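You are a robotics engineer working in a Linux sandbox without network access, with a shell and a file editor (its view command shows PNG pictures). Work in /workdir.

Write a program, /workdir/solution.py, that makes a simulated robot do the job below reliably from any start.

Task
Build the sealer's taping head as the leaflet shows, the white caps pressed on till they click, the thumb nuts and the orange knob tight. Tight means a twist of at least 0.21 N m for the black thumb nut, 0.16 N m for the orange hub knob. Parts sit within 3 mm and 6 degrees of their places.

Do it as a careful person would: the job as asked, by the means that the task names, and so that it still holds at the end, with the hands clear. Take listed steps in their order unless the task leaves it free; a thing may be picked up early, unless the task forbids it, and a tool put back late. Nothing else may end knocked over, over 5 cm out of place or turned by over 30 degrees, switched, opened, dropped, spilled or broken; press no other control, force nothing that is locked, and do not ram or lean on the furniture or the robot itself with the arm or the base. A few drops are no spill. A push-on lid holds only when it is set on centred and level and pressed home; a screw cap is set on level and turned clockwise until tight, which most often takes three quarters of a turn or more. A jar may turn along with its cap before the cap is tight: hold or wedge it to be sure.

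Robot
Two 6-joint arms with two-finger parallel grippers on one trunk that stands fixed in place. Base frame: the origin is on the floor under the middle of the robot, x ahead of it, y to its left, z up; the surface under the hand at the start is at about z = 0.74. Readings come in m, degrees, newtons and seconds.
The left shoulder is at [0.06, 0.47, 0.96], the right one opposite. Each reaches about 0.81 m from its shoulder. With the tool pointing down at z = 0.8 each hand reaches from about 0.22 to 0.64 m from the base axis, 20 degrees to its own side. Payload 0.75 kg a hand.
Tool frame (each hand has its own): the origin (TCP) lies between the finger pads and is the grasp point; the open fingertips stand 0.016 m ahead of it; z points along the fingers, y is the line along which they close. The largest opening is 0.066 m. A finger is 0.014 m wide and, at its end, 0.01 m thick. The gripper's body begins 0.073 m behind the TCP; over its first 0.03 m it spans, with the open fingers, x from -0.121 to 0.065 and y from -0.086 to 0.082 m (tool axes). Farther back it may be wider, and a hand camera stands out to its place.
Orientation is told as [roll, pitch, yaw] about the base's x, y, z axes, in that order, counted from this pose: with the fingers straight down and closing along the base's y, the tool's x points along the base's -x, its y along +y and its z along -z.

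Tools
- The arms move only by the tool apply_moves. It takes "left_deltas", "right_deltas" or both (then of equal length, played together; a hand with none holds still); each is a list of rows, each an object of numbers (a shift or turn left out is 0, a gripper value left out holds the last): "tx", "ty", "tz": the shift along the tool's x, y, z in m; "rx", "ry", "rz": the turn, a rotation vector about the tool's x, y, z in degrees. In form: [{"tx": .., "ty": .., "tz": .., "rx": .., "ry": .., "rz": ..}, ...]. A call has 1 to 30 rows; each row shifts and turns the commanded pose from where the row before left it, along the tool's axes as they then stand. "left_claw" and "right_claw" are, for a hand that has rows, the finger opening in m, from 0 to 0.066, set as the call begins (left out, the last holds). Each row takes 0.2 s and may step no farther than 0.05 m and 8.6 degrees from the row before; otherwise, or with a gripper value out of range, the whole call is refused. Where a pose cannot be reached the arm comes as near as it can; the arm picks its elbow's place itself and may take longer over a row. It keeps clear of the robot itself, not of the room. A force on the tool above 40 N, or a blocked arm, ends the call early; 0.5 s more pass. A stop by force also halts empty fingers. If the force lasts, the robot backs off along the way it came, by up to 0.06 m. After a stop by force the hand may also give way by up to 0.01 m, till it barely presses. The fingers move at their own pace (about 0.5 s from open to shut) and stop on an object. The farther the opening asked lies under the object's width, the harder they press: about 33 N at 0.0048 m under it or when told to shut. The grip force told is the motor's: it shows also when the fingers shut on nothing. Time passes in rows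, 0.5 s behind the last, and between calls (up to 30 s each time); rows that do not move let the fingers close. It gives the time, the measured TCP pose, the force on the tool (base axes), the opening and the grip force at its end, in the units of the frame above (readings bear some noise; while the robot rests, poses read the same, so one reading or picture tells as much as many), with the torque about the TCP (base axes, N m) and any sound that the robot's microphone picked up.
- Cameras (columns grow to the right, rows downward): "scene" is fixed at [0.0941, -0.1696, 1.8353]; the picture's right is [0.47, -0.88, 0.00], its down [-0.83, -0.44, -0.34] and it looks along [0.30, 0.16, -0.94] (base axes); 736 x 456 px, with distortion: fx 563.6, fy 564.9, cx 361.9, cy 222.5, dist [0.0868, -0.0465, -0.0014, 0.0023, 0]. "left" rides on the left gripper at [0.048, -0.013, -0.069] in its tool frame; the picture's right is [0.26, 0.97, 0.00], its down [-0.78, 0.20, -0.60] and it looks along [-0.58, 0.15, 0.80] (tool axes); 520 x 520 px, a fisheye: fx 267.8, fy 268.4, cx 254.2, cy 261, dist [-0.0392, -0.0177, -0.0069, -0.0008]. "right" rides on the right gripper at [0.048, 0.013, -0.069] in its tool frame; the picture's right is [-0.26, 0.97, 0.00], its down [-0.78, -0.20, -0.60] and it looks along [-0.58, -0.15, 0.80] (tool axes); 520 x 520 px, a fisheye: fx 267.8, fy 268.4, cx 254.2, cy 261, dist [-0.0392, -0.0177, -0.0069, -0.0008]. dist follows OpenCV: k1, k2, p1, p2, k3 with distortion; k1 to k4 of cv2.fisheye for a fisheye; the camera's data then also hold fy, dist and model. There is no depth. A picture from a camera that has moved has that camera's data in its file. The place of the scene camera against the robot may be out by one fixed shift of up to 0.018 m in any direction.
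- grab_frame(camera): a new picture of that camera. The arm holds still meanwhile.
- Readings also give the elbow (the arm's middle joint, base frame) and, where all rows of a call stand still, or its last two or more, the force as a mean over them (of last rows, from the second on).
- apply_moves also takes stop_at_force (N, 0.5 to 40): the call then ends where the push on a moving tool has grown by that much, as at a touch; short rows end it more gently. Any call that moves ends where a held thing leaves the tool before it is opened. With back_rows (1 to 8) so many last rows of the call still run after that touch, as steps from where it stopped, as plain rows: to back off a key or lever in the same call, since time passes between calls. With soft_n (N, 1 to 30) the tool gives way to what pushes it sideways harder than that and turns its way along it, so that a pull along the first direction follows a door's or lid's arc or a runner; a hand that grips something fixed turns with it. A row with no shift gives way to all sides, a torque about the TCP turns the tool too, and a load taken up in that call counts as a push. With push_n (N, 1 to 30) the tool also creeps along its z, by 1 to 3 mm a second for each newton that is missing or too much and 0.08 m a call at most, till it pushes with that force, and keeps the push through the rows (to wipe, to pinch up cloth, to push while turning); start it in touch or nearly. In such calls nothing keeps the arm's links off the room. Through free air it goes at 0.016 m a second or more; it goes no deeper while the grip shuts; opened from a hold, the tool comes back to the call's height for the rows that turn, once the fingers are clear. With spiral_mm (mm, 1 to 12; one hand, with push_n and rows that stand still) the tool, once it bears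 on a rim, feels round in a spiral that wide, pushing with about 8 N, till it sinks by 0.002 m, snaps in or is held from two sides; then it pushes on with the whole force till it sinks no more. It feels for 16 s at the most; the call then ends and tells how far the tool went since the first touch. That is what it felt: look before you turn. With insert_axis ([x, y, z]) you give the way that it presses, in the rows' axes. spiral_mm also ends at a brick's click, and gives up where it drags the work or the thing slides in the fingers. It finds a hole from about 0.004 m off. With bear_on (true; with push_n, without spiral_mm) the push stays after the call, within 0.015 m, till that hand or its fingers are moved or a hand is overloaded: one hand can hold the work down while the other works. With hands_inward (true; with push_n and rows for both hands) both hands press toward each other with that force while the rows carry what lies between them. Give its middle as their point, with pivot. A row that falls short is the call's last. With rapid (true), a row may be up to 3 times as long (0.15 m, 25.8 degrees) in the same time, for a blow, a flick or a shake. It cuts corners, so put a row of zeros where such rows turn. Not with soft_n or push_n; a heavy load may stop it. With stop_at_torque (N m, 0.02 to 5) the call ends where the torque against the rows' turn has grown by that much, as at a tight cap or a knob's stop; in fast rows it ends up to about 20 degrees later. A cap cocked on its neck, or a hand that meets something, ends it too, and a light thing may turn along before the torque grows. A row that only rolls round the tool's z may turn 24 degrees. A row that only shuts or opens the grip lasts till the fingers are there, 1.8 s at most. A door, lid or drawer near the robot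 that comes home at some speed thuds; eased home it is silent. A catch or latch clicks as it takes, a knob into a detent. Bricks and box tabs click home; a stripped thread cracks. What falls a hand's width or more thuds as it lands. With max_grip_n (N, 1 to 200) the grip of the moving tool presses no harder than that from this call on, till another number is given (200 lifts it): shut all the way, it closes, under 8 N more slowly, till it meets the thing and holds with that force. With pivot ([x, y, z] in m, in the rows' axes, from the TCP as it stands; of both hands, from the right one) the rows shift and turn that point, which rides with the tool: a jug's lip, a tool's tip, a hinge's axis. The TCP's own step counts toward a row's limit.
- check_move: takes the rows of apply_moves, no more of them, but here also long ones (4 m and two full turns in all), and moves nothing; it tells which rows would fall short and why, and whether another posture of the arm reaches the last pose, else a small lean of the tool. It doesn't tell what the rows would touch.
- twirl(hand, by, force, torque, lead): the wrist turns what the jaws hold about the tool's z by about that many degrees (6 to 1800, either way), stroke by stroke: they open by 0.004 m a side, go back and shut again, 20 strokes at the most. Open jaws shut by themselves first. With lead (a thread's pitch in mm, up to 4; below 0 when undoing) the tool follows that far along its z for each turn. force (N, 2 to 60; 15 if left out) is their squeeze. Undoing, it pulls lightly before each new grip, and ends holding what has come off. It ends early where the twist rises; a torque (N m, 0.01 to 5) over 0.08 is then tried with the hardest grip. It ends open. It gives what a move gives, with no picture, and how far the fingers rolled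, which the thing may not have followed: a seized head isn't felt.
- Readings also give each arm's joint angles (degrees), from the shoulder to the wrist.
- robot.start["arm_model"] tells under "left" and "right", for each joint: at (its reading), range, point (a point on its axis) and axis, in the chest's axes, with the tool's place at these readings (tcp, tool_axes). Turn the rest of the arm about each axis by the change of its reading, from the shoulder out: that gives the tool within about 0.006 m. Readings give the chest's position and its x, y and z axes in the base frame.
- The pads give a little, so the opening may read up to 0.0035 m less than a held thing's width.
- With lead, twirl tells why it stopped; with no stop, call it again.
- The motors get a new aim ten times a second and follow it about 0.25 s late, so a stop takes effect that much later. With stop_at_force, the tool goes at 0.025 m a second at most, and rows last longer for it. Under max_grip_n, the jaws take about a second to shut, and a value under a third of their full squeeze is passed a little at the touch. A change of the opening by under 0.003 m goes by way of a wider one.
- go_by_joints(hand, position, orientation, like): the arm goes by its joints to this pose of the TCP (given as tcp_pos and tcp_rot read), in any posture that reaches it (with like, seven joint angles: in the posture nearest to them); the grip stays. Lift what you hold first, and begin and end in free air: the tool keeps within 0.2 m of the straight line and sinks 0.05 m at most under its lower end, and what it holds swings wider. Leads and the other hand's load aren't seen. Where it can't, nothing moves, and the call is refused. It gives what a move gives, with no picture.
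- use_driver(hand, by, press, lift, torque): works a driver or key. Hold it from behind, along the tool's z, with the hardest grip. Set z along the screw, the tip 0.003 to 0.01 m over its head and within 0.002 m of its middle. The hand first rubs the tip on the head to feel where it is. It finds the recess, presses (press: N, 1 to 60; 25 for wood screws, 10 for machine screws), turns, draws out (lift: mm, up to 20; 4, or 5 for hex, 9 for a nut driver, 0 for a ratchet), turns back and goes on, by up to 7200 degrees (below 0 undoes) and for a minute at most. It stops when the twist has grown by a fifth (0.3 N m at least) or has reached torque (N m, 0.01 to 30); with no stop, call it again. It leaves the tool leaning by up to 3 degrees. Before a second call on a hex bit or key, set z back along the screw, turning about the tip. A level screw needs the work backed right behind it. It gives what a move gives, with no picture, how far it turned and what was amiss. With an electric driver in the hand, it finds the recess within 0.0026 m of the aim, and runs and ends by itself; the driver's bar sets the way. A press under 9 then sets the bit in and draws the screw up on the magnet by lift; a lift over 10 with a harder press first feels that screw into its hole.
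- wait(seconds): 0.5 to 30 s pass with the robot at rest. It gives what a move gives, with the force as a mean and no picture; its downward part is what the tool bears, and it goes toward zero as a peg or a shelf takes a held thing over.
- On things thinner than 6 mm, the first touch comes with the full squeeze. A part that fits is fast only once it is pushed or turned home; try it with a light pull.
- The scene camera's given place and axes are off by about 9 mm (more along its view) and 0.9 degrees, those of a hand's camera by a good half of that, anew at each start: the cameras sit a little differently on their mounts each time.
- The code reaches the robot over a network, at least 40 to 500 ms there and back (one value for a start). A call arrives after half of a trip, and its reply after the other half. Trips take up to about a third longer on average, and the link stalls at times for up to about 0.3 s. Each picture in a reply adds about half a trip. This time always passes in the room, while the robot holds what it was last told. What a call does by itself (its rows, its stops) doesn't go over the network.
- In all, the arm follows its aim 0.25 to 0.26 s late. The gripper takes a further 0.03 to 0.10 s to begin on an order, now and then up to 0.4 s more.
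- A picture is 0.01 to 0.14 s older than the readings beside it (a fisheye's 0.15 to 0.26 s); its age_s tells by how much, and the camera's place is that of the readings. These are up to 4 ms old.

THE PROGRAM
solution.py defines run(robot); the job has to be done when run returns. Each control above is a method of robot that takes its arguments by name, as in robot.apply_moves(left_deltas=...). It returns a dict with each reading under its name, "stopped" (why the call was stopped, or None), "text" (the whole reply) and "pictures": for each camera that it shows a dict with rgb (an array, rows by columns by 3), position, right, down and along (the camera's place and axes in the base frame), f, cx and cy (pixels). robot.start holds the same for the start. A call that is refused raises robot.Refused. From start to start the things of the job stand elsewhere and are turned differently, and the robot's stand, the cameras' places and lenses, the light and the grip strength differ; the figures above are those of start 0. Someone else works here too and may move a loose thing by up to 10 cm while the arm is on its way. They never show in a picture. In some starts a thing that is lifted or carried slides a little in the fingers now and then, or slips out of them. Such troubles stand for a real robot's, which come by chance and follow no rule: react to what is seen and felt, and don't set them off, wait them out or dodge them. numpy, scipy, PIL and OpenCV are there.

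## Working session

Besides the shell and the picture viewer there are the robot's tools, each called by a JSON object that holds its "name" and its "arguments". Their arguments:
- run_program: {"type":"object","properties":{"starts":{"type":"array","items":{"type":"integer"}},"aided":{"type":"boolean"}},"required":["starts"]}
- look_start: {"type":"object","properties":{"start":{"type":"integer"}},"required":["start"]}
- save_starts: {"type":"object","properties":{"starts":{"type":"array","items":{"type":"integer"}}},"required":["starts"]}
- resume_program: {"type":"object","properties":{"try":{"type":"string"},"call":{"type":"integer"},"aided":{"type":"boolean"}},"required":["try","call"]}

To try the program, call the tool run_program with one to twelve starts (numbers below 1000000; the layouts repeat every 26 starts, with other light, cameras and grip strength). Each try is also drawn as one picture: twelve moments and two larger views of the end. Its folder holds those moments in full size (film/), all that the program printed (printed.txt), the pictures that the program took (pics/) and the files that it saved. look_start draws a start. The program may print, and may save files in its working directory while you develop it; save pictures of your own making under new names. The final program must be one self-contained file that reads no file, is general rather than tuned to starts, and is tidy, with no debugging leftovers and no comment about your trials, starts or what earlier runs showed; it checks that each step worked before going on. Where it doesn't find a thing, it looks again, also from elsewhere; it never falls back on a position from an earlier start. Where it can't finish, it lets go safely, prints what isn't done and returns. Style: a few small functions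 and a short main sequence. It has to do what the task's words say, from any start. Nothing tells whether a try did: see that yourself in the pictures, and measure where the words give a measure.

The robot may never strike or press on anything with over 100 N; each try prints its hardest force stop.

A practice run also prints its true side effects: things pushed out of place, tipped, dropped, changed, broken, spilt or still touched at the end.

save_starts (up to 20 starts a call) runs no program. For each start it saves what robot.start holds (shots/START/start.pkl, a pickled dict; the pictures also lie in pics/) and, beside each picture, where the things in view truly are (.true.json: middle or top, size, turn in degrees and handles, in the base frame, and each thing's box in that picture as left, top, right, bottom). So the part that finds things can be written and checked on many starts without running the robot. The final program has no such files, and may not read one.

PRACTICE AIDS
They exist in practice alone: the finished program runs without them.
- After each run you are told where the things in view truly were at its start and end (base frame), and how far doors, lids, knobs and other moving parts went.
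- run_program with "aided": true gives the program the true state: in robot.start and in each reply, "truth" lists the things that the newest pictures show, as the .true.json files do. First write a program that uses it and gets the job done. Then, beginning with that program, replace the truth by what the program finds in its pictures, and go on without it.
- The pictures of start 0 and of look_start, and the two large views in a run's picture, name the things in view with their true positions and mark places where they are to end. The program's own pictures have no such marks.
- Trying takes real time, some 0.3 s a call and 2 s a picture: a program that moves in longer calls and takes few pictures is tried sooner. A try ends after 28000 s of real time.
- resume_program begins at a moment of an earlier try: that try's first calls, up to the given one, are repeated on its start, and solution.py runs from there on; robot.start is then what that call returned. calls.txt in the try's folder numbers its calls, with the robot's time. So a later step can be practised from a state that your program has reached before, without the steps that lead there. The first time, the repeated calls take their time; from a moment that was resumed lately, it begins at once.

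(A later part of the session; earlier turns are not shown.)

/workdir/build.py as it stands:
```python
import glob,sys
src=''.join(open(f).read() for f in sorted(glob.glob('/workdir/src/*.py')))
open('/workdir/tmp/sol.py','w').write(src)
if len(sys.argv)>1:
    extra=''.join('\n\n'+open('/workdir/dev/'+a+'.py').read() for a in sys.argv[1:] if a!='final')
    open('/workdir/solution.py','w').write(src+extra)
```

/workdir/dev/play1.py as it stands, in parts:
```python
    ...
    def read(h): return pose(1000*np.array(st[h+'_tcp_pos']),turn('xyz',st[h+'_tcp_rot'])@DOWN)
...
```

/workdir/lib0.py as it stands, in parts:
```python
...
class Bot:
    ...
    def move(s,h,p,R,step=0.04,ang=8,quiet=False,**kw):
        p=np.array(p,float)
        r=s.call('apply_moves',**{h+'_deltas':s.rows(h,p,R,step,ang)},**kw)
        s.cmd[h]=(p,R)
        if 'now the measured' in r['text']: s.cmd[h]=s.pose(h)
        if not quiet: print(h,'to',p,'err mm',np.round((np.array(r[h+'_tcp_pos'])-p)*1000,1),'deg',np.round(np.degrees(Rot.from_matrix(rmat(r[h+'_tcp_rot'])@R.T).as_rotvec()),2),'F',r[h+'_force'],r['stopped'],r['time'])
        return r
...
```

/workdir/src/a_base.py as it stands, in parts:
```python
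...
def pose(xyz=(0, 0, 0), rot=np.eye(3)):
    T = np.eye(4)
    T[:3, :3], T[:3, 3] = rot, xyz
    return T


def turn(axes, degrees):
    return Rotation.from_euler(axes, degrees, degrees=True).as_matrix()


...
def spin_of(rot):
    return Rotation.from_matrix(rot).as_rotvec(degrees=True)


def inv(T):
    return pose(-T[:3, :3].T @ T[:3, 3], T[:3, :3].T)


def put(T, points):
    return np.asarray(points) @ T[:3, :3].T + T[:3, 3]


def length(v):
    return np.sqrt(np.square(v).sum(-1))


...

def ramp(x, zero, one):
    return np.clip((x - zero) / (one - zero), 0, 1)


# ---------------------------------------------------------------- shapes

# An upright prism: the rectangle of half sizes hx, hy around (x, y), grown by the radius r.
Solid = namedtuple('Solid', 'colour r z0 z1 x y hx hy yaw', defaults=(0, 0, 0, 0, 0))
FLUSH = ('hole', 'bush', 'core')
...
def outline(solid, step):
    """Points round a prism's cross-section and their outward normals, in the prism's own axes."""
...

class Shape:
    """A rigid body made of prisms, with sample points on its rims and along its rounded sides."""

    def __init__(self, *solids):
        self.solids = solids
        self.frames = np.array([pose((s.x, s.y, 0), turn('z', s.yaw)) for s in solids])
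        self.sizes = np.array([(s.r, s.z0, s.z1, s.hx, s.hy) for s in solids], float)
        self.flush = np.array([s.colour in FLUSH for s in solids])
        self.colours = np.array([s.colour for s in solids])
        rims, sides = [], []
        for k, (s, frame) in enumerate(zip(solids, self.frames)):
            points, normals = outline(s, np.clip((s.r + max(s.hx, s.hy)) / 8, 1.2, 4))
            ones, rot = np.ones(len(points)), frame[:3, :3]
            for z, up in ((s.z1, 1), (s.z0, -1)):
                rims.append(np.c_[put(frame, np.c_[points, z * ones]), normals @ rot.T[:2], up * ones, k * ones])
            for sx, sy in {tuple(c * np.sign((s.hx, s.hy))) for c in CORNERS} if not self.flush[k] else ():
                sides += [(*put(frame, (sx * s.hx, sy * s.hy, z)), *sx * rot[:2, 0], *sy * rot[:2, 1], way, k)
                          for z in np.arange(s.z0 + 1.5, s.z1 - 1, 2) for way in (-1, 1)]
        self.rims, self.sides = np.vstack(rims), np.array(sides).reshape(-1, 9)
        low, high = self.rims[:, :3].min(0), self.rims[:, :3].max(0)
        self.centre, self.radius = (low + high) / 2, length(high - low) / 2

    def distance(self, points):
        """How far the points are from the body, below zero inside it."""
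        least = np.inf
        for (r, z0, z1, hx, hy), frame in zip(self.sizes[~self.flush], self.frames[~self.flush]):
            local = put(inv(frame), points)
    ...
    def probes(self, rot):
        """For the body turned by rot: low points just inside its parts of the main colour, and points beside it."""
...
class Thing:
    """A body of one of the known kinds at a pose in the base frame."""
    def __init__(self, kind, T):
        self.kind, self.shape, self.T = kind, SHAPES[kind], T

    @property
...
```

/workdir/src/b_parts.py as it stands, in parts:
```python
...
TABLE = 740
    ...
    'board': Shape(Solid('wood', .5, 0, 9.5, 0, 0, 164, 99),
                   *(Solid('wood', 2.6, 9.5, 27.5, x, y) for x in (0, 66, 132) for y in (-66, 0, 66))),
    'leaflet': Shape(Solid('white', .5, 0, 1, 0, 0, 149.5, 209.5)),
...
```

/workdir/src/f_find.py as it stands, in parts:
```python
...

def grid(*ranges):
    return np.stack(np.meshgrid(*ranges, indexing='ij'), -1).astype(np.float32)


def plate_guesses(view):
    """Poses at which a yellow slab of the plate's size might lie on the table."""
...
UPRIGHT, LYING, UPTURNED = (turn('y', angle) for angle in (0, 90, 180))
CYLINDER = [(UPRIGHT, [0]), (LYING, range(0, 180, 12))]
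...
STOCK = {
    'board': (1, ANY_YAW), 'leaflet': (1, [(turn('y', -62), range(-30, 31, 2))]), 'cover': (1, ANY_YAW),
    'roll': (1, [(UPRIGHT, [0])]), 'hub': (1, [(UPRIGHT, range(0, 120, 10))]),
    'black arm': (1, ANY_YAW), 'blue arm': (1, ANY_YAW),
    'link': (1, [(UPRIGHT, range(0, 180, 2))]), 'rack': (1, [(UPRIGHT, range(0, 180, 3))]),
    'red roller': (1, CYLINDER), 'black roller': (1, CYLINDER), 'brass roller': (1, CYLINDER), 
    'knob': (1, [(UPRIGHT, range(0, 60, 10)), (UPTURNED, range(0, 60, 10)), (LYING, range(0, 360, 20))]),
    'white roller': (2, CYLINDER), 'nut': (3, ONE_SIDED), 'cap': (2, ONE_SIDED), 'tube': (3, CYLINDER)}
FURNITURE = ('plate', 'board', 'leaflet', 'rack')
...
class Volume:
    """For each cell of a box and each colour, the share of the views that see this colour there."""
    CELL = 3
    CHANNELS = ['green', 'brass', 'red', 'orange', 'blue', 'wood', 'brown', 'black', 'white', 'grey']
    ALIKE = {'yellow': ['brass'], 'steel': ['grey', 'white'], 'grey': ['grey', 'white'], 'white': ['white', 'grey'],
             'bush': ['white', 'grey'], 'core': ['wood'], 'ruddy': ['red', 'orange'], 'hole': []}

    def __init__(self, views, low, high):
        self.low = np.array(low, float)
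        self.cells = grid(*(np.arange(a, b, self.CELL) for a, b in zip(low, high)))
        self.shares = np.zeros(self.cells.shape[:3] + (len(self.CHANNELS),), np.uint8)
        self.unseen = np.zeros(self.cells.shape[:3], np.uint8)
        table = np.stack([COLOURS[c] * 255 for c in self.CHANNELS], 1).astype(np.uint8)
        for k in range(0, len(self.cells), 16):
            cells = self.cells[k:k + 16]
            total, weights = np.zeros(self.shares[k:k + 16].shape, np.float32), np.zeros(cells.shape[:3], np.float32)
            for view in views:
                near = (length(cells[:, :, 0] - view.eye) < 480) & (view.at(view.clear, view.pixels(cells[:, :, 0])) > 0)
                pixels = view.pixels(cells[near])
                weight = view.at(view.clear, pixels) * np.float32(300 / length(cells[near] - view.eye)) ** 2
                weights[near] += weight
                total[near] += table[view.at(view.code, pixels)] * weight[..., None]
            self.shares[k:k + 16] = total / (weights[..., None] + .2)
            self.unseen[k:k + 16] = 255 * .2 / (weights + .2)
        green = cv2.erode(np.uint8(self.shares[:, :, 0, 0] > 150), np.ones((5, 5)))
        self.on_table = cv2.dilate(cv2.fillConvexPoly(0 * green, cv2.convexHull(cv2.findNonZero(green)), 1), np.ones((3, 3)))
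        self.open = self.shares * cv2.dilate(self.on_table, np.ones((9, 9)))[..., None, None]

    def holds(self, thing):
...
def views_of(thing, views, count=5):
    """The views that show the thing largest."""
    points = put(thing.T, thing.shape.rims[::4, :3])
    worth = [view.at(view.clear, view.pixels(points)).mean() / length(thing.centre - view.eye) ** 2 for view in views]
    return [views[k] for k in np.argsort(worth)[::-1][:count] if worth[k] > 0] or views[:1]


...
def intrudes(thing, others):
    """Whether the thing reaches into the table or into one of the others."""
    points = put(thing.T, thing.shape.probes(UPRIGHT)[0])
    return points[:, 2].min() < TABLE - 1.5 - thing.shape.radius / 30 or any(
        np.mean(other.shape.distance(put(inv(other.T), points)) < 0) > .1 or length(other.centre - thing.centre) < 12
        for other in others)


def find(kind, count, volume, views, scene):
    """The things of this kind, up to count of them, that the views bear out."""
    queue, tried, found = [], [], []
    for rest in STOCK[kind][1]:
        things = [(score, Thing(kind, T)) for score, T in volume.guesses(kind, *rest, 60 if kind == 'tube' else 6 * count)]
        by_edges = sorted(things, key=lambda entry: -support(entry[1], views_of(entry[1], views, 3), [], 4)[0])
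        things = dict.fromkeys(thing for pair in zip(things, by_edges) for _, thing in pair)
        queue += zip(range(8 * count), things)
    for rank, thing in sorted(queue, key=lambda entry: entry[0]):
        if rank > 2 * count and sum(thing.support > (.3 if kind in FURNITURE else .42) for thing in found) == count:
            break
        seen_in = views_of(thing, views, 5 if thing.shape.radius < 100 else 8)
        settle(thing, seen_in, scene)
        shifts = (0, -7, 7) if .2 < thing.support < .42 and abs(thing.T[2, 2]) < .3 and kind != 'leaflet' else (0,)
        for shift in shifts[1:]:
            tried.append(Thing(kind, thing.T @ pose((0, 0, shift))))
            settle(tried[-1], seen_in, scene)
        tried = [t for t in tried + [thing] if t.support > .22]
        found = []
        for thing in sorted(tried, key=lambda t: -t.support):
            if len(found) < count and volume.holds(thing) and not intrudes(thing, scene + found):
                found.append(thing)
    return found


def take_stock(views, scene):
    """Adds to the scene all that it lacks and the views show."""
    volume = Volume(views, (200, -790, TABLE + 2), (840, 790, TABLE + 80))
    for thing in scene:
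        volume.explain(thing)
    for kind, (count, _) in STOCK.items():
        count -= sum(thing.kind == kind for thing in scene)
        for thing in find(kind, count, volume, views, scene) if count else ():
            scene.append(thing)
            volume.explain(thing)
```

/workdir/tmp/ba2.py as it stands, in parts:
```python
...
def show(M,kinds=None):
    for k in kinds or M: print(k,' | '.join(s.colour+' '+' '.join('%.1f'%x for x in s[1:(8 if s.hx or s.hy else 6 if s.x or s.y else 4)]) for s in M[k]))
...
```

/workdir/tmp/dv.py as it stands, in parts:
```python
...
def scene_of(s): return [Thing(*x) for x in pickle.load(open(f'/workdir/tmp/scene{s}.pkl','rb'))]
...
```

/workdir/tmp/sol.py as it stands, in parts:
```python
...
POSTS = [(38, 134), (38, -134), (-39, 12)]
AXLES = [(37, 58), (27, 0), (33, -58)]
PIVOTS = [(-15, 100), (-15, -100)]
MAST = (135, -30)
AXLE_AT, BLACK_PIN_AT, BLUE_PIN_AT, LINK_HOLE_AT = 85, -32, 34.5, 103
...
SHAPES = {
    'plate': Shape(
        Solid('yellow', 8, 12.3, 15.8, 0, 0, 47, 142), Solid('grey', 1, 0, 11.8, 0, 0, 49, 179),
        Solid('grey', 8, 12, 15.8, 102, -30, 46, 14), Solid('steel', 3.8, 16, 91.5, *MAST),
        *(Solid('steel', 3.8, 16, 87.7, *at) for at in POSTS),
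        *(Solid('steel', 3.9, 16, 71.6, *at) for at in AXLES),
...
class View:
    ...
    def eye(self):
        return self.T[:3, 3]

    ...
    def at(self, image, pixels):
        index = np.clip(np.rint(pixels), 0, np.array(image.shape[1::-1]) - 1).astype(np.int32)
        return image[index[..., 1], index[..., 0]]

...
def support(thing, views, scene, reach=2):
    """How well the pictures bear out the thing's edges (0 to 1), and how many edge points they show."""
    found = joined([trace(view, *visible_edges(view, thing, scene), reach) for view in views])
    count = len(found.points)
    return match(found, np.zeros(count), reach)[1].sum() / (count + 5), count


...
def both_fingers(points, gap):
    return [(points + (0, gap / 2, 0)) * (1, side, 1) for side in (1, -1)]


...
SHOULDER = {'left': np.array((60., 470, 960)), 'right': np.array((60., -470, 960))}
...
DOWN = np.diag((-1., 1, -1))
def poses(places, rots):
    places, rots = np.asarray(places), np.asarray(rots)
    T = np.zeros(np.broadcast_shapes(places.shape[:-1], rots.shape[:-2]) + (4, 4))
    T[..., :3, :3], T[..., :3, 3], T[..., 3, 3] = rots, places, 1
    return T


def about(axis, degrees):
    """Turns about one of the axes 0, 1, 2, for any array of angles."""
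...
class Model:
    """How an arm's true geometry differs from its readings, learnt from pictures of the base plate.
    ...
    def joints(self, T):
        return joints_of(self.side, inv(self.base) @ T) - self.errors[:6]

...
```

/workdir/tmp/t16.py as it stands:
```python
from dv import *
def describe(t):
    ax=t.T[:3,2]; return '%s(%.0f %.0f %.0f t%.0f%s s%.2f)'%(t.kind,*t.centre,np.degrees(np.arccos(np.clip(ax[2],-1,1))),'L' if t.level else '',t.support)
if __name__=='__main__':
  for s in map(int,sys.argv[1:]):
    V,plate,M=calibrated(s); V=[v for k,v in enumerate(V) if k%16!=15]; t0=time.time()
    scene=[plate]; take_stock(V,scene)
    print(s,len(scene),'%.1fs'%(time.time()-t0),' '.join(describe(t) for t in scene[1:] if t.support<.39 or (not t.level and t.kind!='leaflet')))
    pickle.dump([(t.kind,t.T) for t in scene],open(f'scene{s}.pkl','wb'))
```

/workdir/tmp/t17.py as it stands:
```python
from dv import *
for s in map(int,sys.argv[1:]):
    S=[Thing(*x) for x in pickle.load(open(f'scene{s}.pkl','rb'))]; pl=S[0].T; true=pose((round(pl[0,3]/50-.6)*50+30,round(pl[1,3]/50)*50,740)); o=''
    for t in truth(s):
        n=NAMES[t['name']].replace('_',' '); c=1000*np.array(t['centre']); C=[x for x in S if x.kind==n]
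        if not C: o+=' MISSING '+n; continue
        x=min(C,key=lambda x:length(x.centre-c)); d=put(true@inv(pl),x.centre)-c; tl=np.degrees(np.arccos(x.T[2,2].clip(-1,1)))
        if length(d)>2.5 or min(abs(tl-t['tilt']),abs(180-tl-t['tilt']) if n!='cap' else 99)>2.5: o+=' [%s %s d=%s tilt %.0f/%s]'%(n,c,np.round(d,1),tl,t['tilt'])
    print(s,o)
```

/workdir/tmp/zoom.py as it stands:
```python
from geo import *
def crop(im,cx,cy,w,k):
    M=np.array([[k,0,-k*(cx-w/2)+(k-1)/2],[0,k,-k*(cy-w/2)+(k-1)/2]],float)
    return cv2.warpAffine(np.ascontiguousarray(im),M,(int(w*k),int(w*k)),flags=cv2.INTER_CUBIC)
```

View /workdir/tmp/m0.png

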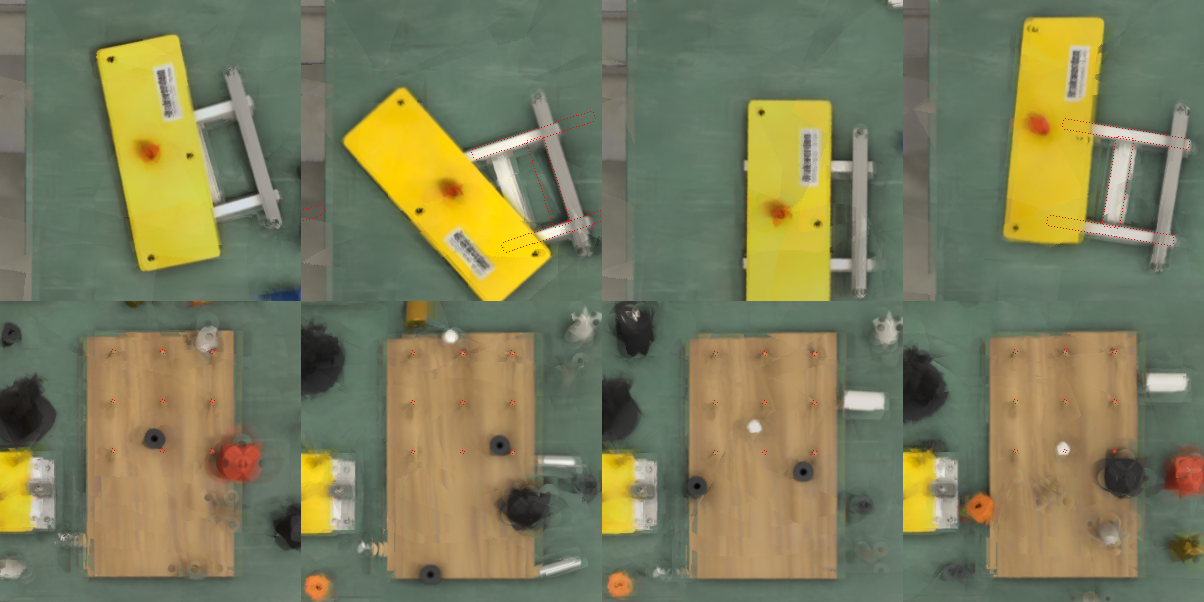

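```bash
cd /workdir; python3 - <<'EOF'
s=open('src/b_parts.py').read()
s=s.replace("for x in (0, 66, 132) for y in (-66, 0, 66))),","for x in (0, 66, 132) for y in (-66, 0, 66) if x or y > 0)),")
open('src/b_parts.py','w').write(s)
s=open('src/a_base.py').read()
s=s.replace('''        self.centre, self.radius = (low + high) / 2, length(high - low) / 2
''','''        self.centre, self.radius = (low + high) / 2, length(high - low) / 2
        self.skin = np.vstack([put(frame, surface(s)) for s, frame in zip(solids, self.frames) if s.colour not in FLUSH])
        for s in solids:
            if s.colour == 'hole' and s.r > 10:
                self.skin = self.skin[length(self.skin[:, :2]) > s.r]
''')
s=s.replace('''class Shape:
''','''def surface(solid, step=2):
    """Points all over a prism, in its own axes."""
    ring = outline(solid, min(step, solid.r))[0]
    face = grid(*(np.arange(-half, half, step) for half in (solid.hx + solid.r, solid.hy + solid.r))).reshape(-1, 2)
    face = face[length(np.maximum(abs(face) - (solid.hx, solid.hy), 0)) < solid.r]
    levels = np.linspace(solid.z0, solid.z1, int((solid.z1 - solid.z0) / step) + 2)
    return np.vstack([np.c_[points, np.full(len(points), z)]
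                      for points, heights in ((ring, levels), (face, levels[[0, -1]])) for z in heights])


class Shape:
''')
s=s.replace('''def ramp(x, zero, one):
    return np.clip((x - zero) / (one - zero), 0, 1)
''','''def ramp(x, zero, one):
    return np.clip((x - zero) / (one - zero), 0, 1)


def grid(*ranges):
    return np.stack(np.meshgrid(*ranges, indexing='ij'), -1).astype(np.float32)
''')
open('src/a_base.py','w').write(s)
s=open('src/f_find.py').read()
s=s.replace('''def grid(*ranges):
    return np.stack(np.meshgrid(*ranges, indexing='ij'), -1).astype(np.float32)


''','')
s=s.replace('''    points = put(thing.T, thing.shape.probes(UPRIGHT)[0])
    return points[:, 2].min() < TABLE - 1.5 - thing.shape.radius / 30 or any(
        np.mean(other.shape.distance(put(inv(other.T), points)) < 0) > .1 or length(other.centre - thing.centre) < 12
        for other in others)
''','''    points = put(thing.T, thing.shape.skin[::len(thing.shape.skin) // 150])
    return points[:, 2].min() < TABLE - 2.5 - thing.shape.radius / 30 or any(
        np.mean(other.shape.distance(put(inv(other.T), points)) < -2) > .06 or length(other.centre - thing.centre) < 12
        for other in others)


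def rack_guesses(views, scene):
    """The rack is mostly hidden by the cover, but the link lies across its rails."""
    places = [pose((*put(link.T, (x, y, 0))[:2], TABLE), turn('z', spin_of(link.T[:3, :3])[2] + yaw))
              for link in scene if link.kind == 'link'
              for x in (-10, 0, 10) for y in range(-80, 81, 20) for yaw in (-6, 0, 6)]
    racks = [Thing('rack', T) for T in places]
    return sorted(racks, key=lambda rack: -support(rack, views_of(rack, views, 3), scene, 6)[0])[:6]
''')
s=s.replace('''    queue, tried, found = [], [], []
''','''    queue, tried, found = list(enumerate(rack_guesses(views, scene))) if kind == 'rack' else [], [], []
''')
s=s.replace("'rack': (1, [(UPRIGHT, range(0, 180, 3))]),","'rack': (1, []),")
s=s.replace("sum(thing.support > (.3 if kind in FURNITURE else .42)","sum(thing.support > (.3 if kind in ('board', 'leaflet') else .42)")
open('src/f_find.py','w').write(s)
EOF
python3 build.py; cd tmp;  (python3 t16.py 5 6 13 14 16 17 > a.txt &  python3 t16.py 18 19 20 21 22 24 > b.txt; wait); cat a.txt b.txt | sed 's/board([^)]*)//; s/hub([^)]*)//'; python3 t17.py 5 6 13 14 16 17 18 19 20 21 22 24
```

```text
5 24 23.6s  
6 24 30.3s black roller(440 -218 769 t108 s0.50) nut(502 -195 754 t90L s0.31)
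13 23 31.8s  cover(528 435 770 t12 s0.61)  knob(407 -263 753 t22 s0.52) nut(495 -201 747 t17 s0.26) cap(284 -409 773 t75 s0.26)
14 24 21.0s cover(601 473 773 t8 s0.62) 
16 24 26.3s  cover(404 497 770 t7 s0.56)  nut(563 -449 753 t90L s0.37)
17 24 24.1s cover(623 426 771 t8 s0.58) link(532 283 761 t0L s0.39) knob(476 -381 766 t180L s0.27)
18 24 23.9s  
19 24 28.9s  tube(330 -508 747 t90L s0.39) tube(468 -507 747 t90L s0.32)
20 24 25.3s  cap(253 -185 746 t0L s0.38)
21 24 21.6s 
22 24 24.8s cover(351 539 770 t10 s0.53)  link(385 353 761 t0L s0.38) black roller(444 -150 770 t13 s0.68) knob(471 -302 760 t0L s0.34)
24 24 24.2s  cover(441 423 772 t7 s0.56) black arm(361 63 772 t0L s0.35) red roller(663 -453 771 t16 s0.70) knob(493 -207 755 t38 s0.44) nut(590 -264 750 t11 s0.48)
5 
6 
13  [cap [ 485. -372.  757.] d=[-201.9  -36.8   15.8] tilt 75/0] [tube [ 284. -410.  770.] d=[137.8  55.8   9.9] tilt 0/0]
14 
16 
17 
18 
19 
20 
21 
22 
24 
```

```bash
cd /workdir; python3 - <<'EOF'
s=open('src/f_find.py').read()
s=s.replace('''        np.mean(other.shape.distance(put(inv(other.T), points)) < -2) > .06 or length(other.centre - thing.centre) < 12
        for other in others)''','''        np.mean(other.shape.distance(put(inv(other.T), points)) < -2) > .06
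        or (other.kind == thing.kind and length(other.centre - thing.centre) < 12) for other in others)''')
s=s.replace('''    def __init__(self, views, low, high):
        self.low = np.array(low, float)
        self.cells = grid(*(np.arange(a, b, self.CELL) for a, b in zip(low, high)))
''','''    def __init__(self, views, on_table=None):
        self.cells = grid(*(np.arange(a, b, self.CELL) for a, b in zip(self.LOW, self.HIGH)))
''')
s=s.replace("    CELL = 3\n","    CELL, LOW, HIGH = 3, np.array((190, -790, TABLE + 2)), np.array((860, 790, TABLE + 80))\n")
s=s.replace("self.low","self.LOW")
s=s.replace('''        green = cv2.erode(np.uint8(self.shares[:, :, 0, 0] > 150), np.ones((5, 5)))
        self.on_table = cv2.dilate(cv2.fillConvexPoly(0 * green, cv2.convexHull(cv2.findNonZero(green)), 1), np.ones((3, 3)))
        self.open = self.shares * cv2.dilate(self.on_table, np.ones((9, 9)))[..., None, None]
''','''        if on_table is None:
            green = cv2.erode(np.uint8(self.shares[:, :, 0, 0] > 150), np.ones((5, 5)))
            on_table = cv2.dilate(cv2.fillConvexPoly(0 * green, cv2.convexHull(cv2.findNonZero(green)), 1), np.ones((3, 3)))
        self.on_table, self.open = on_table, self.shares * cv2.dilate(on_table, np.ones((9, 9)))[..., None, None]
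''')
s=s.replace('''def take_stock(views, scene):
    """Adds to the scene all that it lacks and the views show."""
    volume = Volume(views, (200, -790, TABLE + 2), (840, 790, TABLE + 80))
''','''def take_stock(views, scene, on_table=None):
    """Adds to the scene all that it lacks and the views show; gives the map of the table top."""
    volume = Volume(views, on_table)
''')
s=s.rstrip('\n')+"\n    return volume.on_table\n"
open('src/f_find.py','w').write(s)
s=open('src/a_base.py').read()
s=s.replace('''        self.kind, self.shape, self.T = kind, SHAPES[kind], T
''','''        self.kind, self.T, self.loose, self.support, self.level = kind, T, kind not in FURNITURE, 0, False

    @property
    def shape(self):
        return SHAPES[self.kind]
''')
open('src/a_base.py','w').write(s)
EOF
cat > src/g_plan.py <<'EOF'


# ---------------------------------------------------------------- planning

def box(x, y, z, step):
    """Points on the faces of a box with these ranges."""
    points = grid(*(np.linspace(a, b, int(np.ceil((b - a) / step)) + 1) for a, b in (x, y, z))).reshape(-1, 3)
    return points[((points == points.min(0)) | (points == points.max(0))).any(1)]


BODY = np.vstack([box((-30, 25), (-80, 80), (-110, -73), 13), box((-121, -30), (-26, 26), (-130, -85), 14),
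                  box((25, 65), (-24, 24), (-84, -64), 11), box((-33, 33), (-33, 33), (-230, -110), 22)])
FINGER_HULL = np.vstack([
    box((np.interp(z, (-54, -35, 16), (-26, -19, -3)), np.interp(z, (-54, -35, 16), (28, 19, 8.5))),
        (0, np.interp(z, (-54, -35, 16), (27, 23, 2.5))), (z, z), 5 if z > -20 else 9)
    for z in (16.3, 12, 7, 1, -6, -14, -24, -35, -48, -62)])


def finger_points(gap):
    return np.vstack(both_fingers(FINGER_HULL, gap))


class Terrain:
    """Height maps of the things on the table, widened by several margins."""
    CELL, LOW, SIZE = 2, np.array((60, -900)), (470, 900)

    def __init__(self, things):
        self.heights = self.drawn(things)
        self.for_fingers = self.widened(self.heights, (2, 1), (4, 2), (6, 2))
        self.for_body = self.widened(self.heights, (6, 3), (10, 7), (16, 15))

    def cells(self, points):
        index = np.clip((points[..., :2] - self.LOW) / self.CELL, 0, np.array(self.SIZE) - 1).astype(np.int32)
        return index[..., 0], index[..., 1]

    def drawn(self, things):
        heights = np.full(self.SIZE, TABLE, np.float32)
        for thing in things:
            points = put(thing.T, thing.shape.skin).astype(np.float32)
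            np.maximum.at(heights, self.cells(points), points[:, 2])
        return heights

    def widened(self, heights, *margins):
        discs = (cv2.getStructuringElement(cv2.MORPH_ELLIPSE, (2 * wide // self.CELL + 1,) * 2) for wide, _ in margins)
        return np.dstack([cv2.dilate(heights, disc) + high for disc, (_, high) in zip(discs, margins)])

    def depth(self, maps, tools, points):
        """For each tool pose and each map, how deep the tool's points reach into it."""
        tools = tools.astype(np.float32)
        points = points.astype(np.float32) @ np.swapaxes(tools[:, :3, :3], 1, 2) + tools[:, None, :3, 3]
        return (maps[self.cells(points)] - points[..., 2:]).max(1)

    def squeeze(self, maps, tools, points):
        """A cost for each tool pose: none if it keeps the widest margin, infinite if not even the narrowest."""
        return np.array((np.inf, 1, .3, 0))[(self.depth(maps, tools, points) <= 0).sum(1)]


# How a kind is held: its width, the places (x, y, z) with how far ahead of the TCP each lies and a cost, the turns
# of the hand about the thing's axis, its greatest slant to that axis, and whether it may be put down at any yaw.
Hold = namedtuple('Hold', 'width places spins slant round')
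ALL_ROUND, PAD_X, SIDE_ROOM = range(0, 360, 15), 2, np.array((3.5, 6, 9))


def cylinder_hold(width, top):
    return Hold(width, [(0, 0, top - down, ahead, cost) for down, ahead, cost in (
        (18, 0, 0), (10, 0, .15), (2, 0, .5), (14, 6, .3), (14, 10, .5), (14, 13, .8))], ALL_ROUND, 80, True)


def head_hold(width, middle):
    return Hold(width, [(0, 0, middle, ahead, cost) for ahead, cost in ((6, 0), (8, .1), (10, .25), (12, .5), (14, 1))],
                ALL_ROUND, 180, True)


ARM_HOLD = Hold(21.8, [(0, 0, 38, 0, 0), (0, 0, 47, 0, .2)], ALL_ROUND, 60, False)
HOLDS = {
    'black arm': ARM_HOLD, 'blue arm': ARM_HOLD,
    'link': Hold(17.8, [(x, 0, 4.4, ahead, abs(x) / 60 + ahead / 20) for x in range(-50, 51, 10) for ahead in (5, 9, 12)],
                 (0, 180), 50, False),
    'cover': Hold(21.8, [(10, 0, 24, 0, 0), (10, 0, 24, 4, .3)], ALL_ROUND, 50, False),
    'roll': Hold(20.3, [(0, 47.7, 36, 0, 0), (0, -47.7, 36, 0, 0), (0, 47.7, 42, 0, .4), (0, -47.7, 42, 0, .4)],
                 ALL_ROUND, 50, True),
    'hub': Hold(21.8, [(0, 0, 56, 8, 0), (0, 0, 56, 11, .3)], ALL_ROUND, 60, True),
    'red roller': cylinder_hold(48, 50), 'black roller': cylinder_hold(48, 50), 'brass roller': cylinder_hold(27.6, 53),
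    'white roller': cylinder_hold(23.8, 54), 'tube': cylinder_hold(15.8, 60),
    'knob': head_hold(35.2, 13), 'nut': head_hold(27.2, 11), 'cap': head_hold(17.8, 6.5)}


def grasps_of(hold):
    """Tool poses in the thing's frame, by way of holding and by spin, and the cost of each way of holding."""
    spins, ways = poses((0, 0, 0), about(2, np.array(hold.spins))), []
    for *place, ahead, cost in hold.places:
        for slant in range(-hold.slant, hold.slant + 1, 10):
            tool = pose((0, 0, 0), turn('y', -slant) @ DOWN) @ pose((-PAD_X, 0, -ahead))
            ways.append((spins @ pose(place) @ tool if hold.round else pose(place) @ spins @ tool, cost))
    return tuple(map(np.array, zip(*ways)))


LIMITS = np.array([(-120, 120), (-90, 67), (41, 170), (-110, 110), (14, 120), (-168, 168)])


def strain(q):
    """A cost for each posture that grows near the joints' limits and is infinite beyond them."""
    room = np.minimum(q - LIMITS[:, 0], LIMITS[:, 1] - q)
    return np.where(room.min(-1) < 0, np.inf, .4 * ramp(room, 14, 0).sum(-1))


def grasp_costs(arms, terrain, thing, tools, lift, side_room=SIDE_ROOM):
    """For each arm and tool pose round the thing, the cost of coming down to it, and how wide to open."""
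    cost = np.array([strain(arm.model.joints(tools)) + strain(arm.model.joints(pose((0, 0, lift)) @ tools)) / 4
                     for arm in arms])
    tilt, skew = np.degrees(np.arccos(np.clip(-tools[..., 2, 2], -1, 1))), abs(tools[..., 2, 1])
    cost += np.where((tilt < 85) & (skew < .3), (tilt / 45) ** 2 + 3 * skew, np.inf)
    possible, opening = np.isfinite(cost).any(0), np.zeros(cost.shape[1:])
    if possible.any():
        width, itself = HOLDS[thing.kind].width, terrain.drawn([thing])
        for_fingers = np.maximum(terrain.for_fingers, itself[..., None])
        for_body = np.maximum(terrain.for_body, terrain.widened(itself, (6, 3)))
        fingers = [terrain.squeeze(for_fingers, tools[possible], finger_points(width + 2 * room)) for room in side_room]
        fingers = np.maximum.accumulate(fingers) + (side_room[-1] - side_room[:, None]) / 9
        cost[:, possible] += fingers.min(0) + terrain.squeeze(for_body, tools[possible], BODY)
        opening[possible] = width + 2 * side_room[fingers.argmin(0)]
    return cost, opening


def resting(kind, spot, rot):
    """The pose, turned by rot, in which a thing touches the table at the spot."""
    shape = SHAPES[kind]
    return pose((*spot - (rot @ shape.centre)[:2], TABLE - (shape.rims[:, :3] @ rot[2]).min()), rot)


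def free_spots(terrain, on_table, room):
    """Places on the table, well apart, with room round them and near both arms."""
    cells = grid(*(np.arange(n) * Terrain.CELL + low for n, low in zip(Terrain.SIZE, Terrain.LOW)))
    index = np.clip((cells - Volume.LOW[:2]) / Volume.CELL, 0, np.array(on_table.shape) - 1).astype(int)
    bare, on_table = np.uint8(terrain.heights < TABLE + 1), on_table[index[..., 0], index[..., 1]]
    free, edge = (Terrain.CELL * cv2.distanceTransform(mask, cv2.DIST_L2, 3) for mask in (bare, on_table))
    far = np.maximum(*(length(cells - shoulder[:2]) for shoulder in SHOULDER.values()))
    worth, spots = np.where((free > room + 8) & (edge > room + 25), 4 * np.minimum(free - room, 45) - far, -np.inf), []
    while len(spots) < 12 and np.isfinite(worth.max()):
        spots.append(cells.reshape(-1, 2)[worth.argmax()])
        worth[length(cells - spots[-1]) < 70] = -np.inf
    return spots


def equivalents(thing):
    """The poses that describe the thing as it lies; those of a round thing have their y axis level."""
    T, centre = thing.T, pose(thing.shape.centre)
    if HOLDS[thing.kind].round and abs(T[2, 2]) < .95 and thing.kind != 'knob':
        T = T @ pose(rot=turn('z', np.degrees(np.arctan2(T[2, 1], T[2, 0]))))
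    flip = turn('z', 180) if thing.kind == 'link' else UPTURNED if STOCK[thing.kind][1] is CYLINDER else None
    return [T] if flip is None else [T, T @ centre @ pose(rot=flip) @ inv(centre)]


# One pick and place: the thing's pose as picked, the tool's pose in its frame, and its pose as put down.
Move = namedtuple('Move', 'cost arm source grasp opening target final')


def plan_move(arms, terrain, on_table, thing, seat, entry, shuffle=0):
    """The first move of the cheapest way to bring the thing to its seat, by way of the table where need be."""
    kind, hold = thing.kind, HOLDS[thing.kind]
    grasps, hold_costs = grasps_of(hold)
    hold_costs = hold_costs[:, None] + shuffle * np.random.random(grasps.shape[:2])
    if kind == 'knob':
        hold_costs = hold_costs + np.where(np.array(hold.spins) % 60 == 30, 0, 3)

    def taking(T):
        cost, opening = grasp_costs(arms, terrain, Thing(kind, T), T @ grasps, 30)
        return cost + hold_costs, opening

    def leaving(T, lift=20):
        cost = grasp_costs(arms, terrain, Thing(kind, T), T @ grasps, lift, SIDE_ROOM[:1])[0]
        return (cost.min(2, keepdims=True), cost.argmin(2)) if hold.round else (cost, None)

    def cheapest(source, cost, opening, target, onward, spins):
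        arm, way, k = index = np.unravel_index(np.argmin(cost + onward), cost.shape)
        yaw = 0 if spins is None else hold.spins[spins[arm, way]] - hold.spins[k]
        return Move((cost + onward)[index], arms[arm], source, grasps[way, k], opening[way, k],
                    target @ pose(rot=turn('z', yaw)), target is seat)

    def best():
        return min((cheapest(*source, *end) for source in sources for end in ends), key=lambda move: move.cost)

    sources, ends = [(T, *taking(T)) for T in equivalents(thing)], [(seat, *leaving(seat, entry + 25))]
    spots = free_spots(terrain, on_table, length(thing.shape.rims[:, :2] - thing.shape.centre[:2]).max())
    for stops in stopovers(thing):
        if best().cost < 4:
            break
        onward = np.min([cost for _, cost, _ in ends], 0)
        for spot in spots:
            for let_go, rest in stops:
                cost, spins = leaving(resting(kind, spot, let_go))
                if np.isfinite(cost + sum(np.isfinite(c) for _, c, _ in sources)).any():
                    rest = (taking(resting(kind, spot, rest))[0] + onward).min()
                    ends.append((resting(kind, spot, let_go), cost + rest + 2, spins))
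    return best()


def stopovers(thing):
    """Ways to put a thing down and take it anew, as its turn when let go and at rest; later lists lead to earlier."""
    yaws = [turn('z', yaw) for yaw in range(0, 360, 30)]
    if not HOLDS[thing.kind].round:
        return [[(yaw, yaw) for yaw in yaws]]
    if HOLDS[thing.kind].slant < 180 or thing.T[2, 2] > .9:
        return [[(UPRIGHT, UPRIGHT)]]
    return [[(UPRIGHT, UPRIGHT)], [(yaw @ turn('y', 20), UPRIGHT) for yaw in yaws],
            [(yaw @ turn('y', 100), yaw @ LYING) for yaw in yaws]]
EOF
cat > tmp/t20.py <<'EOF'
from dv import *
class FA:
    def __init__(s,side): s.side=side; s.model=Model(side,np.eye(4))
ARMS=[FA('left'),FA('right')]
def seats(P):
    A=[P@pose((*PIVOTS[0],16),turn('z',212)),P@pose((*PIVOTS[1],16),turn('z',148))]
    a,b=put(A[0],(BLACK_PIN_AT,0,14)),put(A[1],(BLUE_PIN_AT,0,14))
    o=[('black arm',A[0],56),('blue arm',A[1],56),('link',pose((a+b)/2,turn('z',np.degrees(np.arctan2(*(a-b)[1::-1])))),14.5),
       ('red roller',A[0]@pose((85,0,6)),60),('black roller',A[1]@pose((85,0,6)),60),('cap',A[0]@pose((85,0,58)),8),('cap',A[1]@pose((85,0,58)),8)]
    o+=[(k,P@pose((*at,16)),56) for k,at in zip(('white roller','brass roller','white roller'),AXLES)]+[('tube',P@pose((*at,16)),72) for at in POSTS]
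    o+=[('cover',P@pose((0,0,76)),12)]+[('nut',P@pose((*at,80)),8) for at in POSTS]+[('hub',P@pose((*MAST,16)),76),('roll',P@pose((*MAST,20)),72),('knob',P@pose((*MAST,82)),10)]
    return o
def tilt(T): 
    return np.degrees(np.arccos(-T[2,2]))*(1 if T[2,0]<=0 else -1)
if __name__=='__main__':
  for s in map(int,sys.argv[1:]):
    S=scene_of(s); P=S[0].T; c=grid(*(np.arange(a,b,3) for a,b in zip(Volume.LOW[:2],Volume.HIGH[:2]))); ot=np.uint8((c[...,0]>P[0,3]-160)&(abs(c[...,1]-P[1,3])<645)); t0=time.time(); o=''
    for kind,seat,entry in seats(P):
        C=[t for t in S if t.kind==kind and t.loose]
        if not C: continue
        t=min(C,key=lambda t:length(t.centre-seat[:3,3])); ter=Terrain([x for x in S if x is not t]); o+=' | '+kind+('' if t.T[2,2]>.95 else '(%.0f)'%np.degrees(np.arccos(t.T[2,2])))
        for n in range(4):
            m=plan_move(ARMS,ter,ot,t,seat,entry)
            if not np.isfinite(m.cost): o+=' FAIL'; t.T=seat; break
            o+=' %s%.1f[%.0f>%.0f]'%(m.arm.side[0],m.cost,tilt(m.source@m.grasp),tilt(m.target@m.grasp)); t.T=m.target
            if m.final: break
            a=np.degrees(np.arccos(t.T[2,2].clip(-1,1)))
            if 5<a<30: t.T=resting(kind,t.centre[:2],UPRIGHT)
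            if a>95: t.T=resting(kind,t.centre[:2],turn('z',np.degrees(np.arctan2(t.T[1,2],t.T[0,2])))@LYING)
        t.loose=False
    print(s,P[:2,3].round(),'%.0fs'%(time.time()-t0),o.replace(' roller',''))
EOF
python3 build.py; cd tmp; python3 t16.py 13 17; python3 t20.py 5 13
```

```text
13 24 25.0s board(481 -375 754 t0L s0.36) cover(528 435 770 t12 s0.61) hub(578 -172 773 t0L s0.36) knob(407 -263 753 t22 s0.52) nut(495 -201 748 t16 s0.26)
17 24 21.7s cover(623 426 771 t8 s0.58) link(532 283 761 t0L s0.39)
5 [431. -51.] 53s  | black arm l0.0[0>0] | blue arm l4.4[0>0] r2.4[40>40] | link l1.5[-10>-10] | red r0.0[0>0] | black r0.0[0>0] | cap l2.4[20>20] | cap(180) r8.3[-30>50] r3.0[40>-50] | white r0.6[-20>-20] | brass r1.1[30>30] | white r0.1[10>10] | tube r2.5[40>40] | tube r0.0[-0>0] | tube r0.0[0>0] | cover l0.9[-30>-30] | nut r3.0[40>40] | nut r0.1[0>0] | nut r1.2[20>20] | hub r0.9[30>30] | roll FAIL | knob r1.8[-30>-30]
13 [431. -50.] 11s  | black arm l0.0[-0>0] | blue arm r0.0[-0>0] | link l1.4[10>10] | red r0.0[-0>0] | black r0.0[0>0] | cap r1.4[-20>-20] | cap r0.5[0>0] | white r0.6[-20>-20] | brass r0.1[-10>-10] | white(90) r3.5[50>-40] | tube r2.2[40>40] | tube r0.0[-0>0] | tube r1.5[30>30] | cover l0.9[-20>-30] | nut r5.8[16>0] l0.7[-20>-20] | nut r0.1[0>0] | nut r2.4[40>40] | hub r0.9[30>30] | roll FAIL | knob(22) r2.2[-11>-30]
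```

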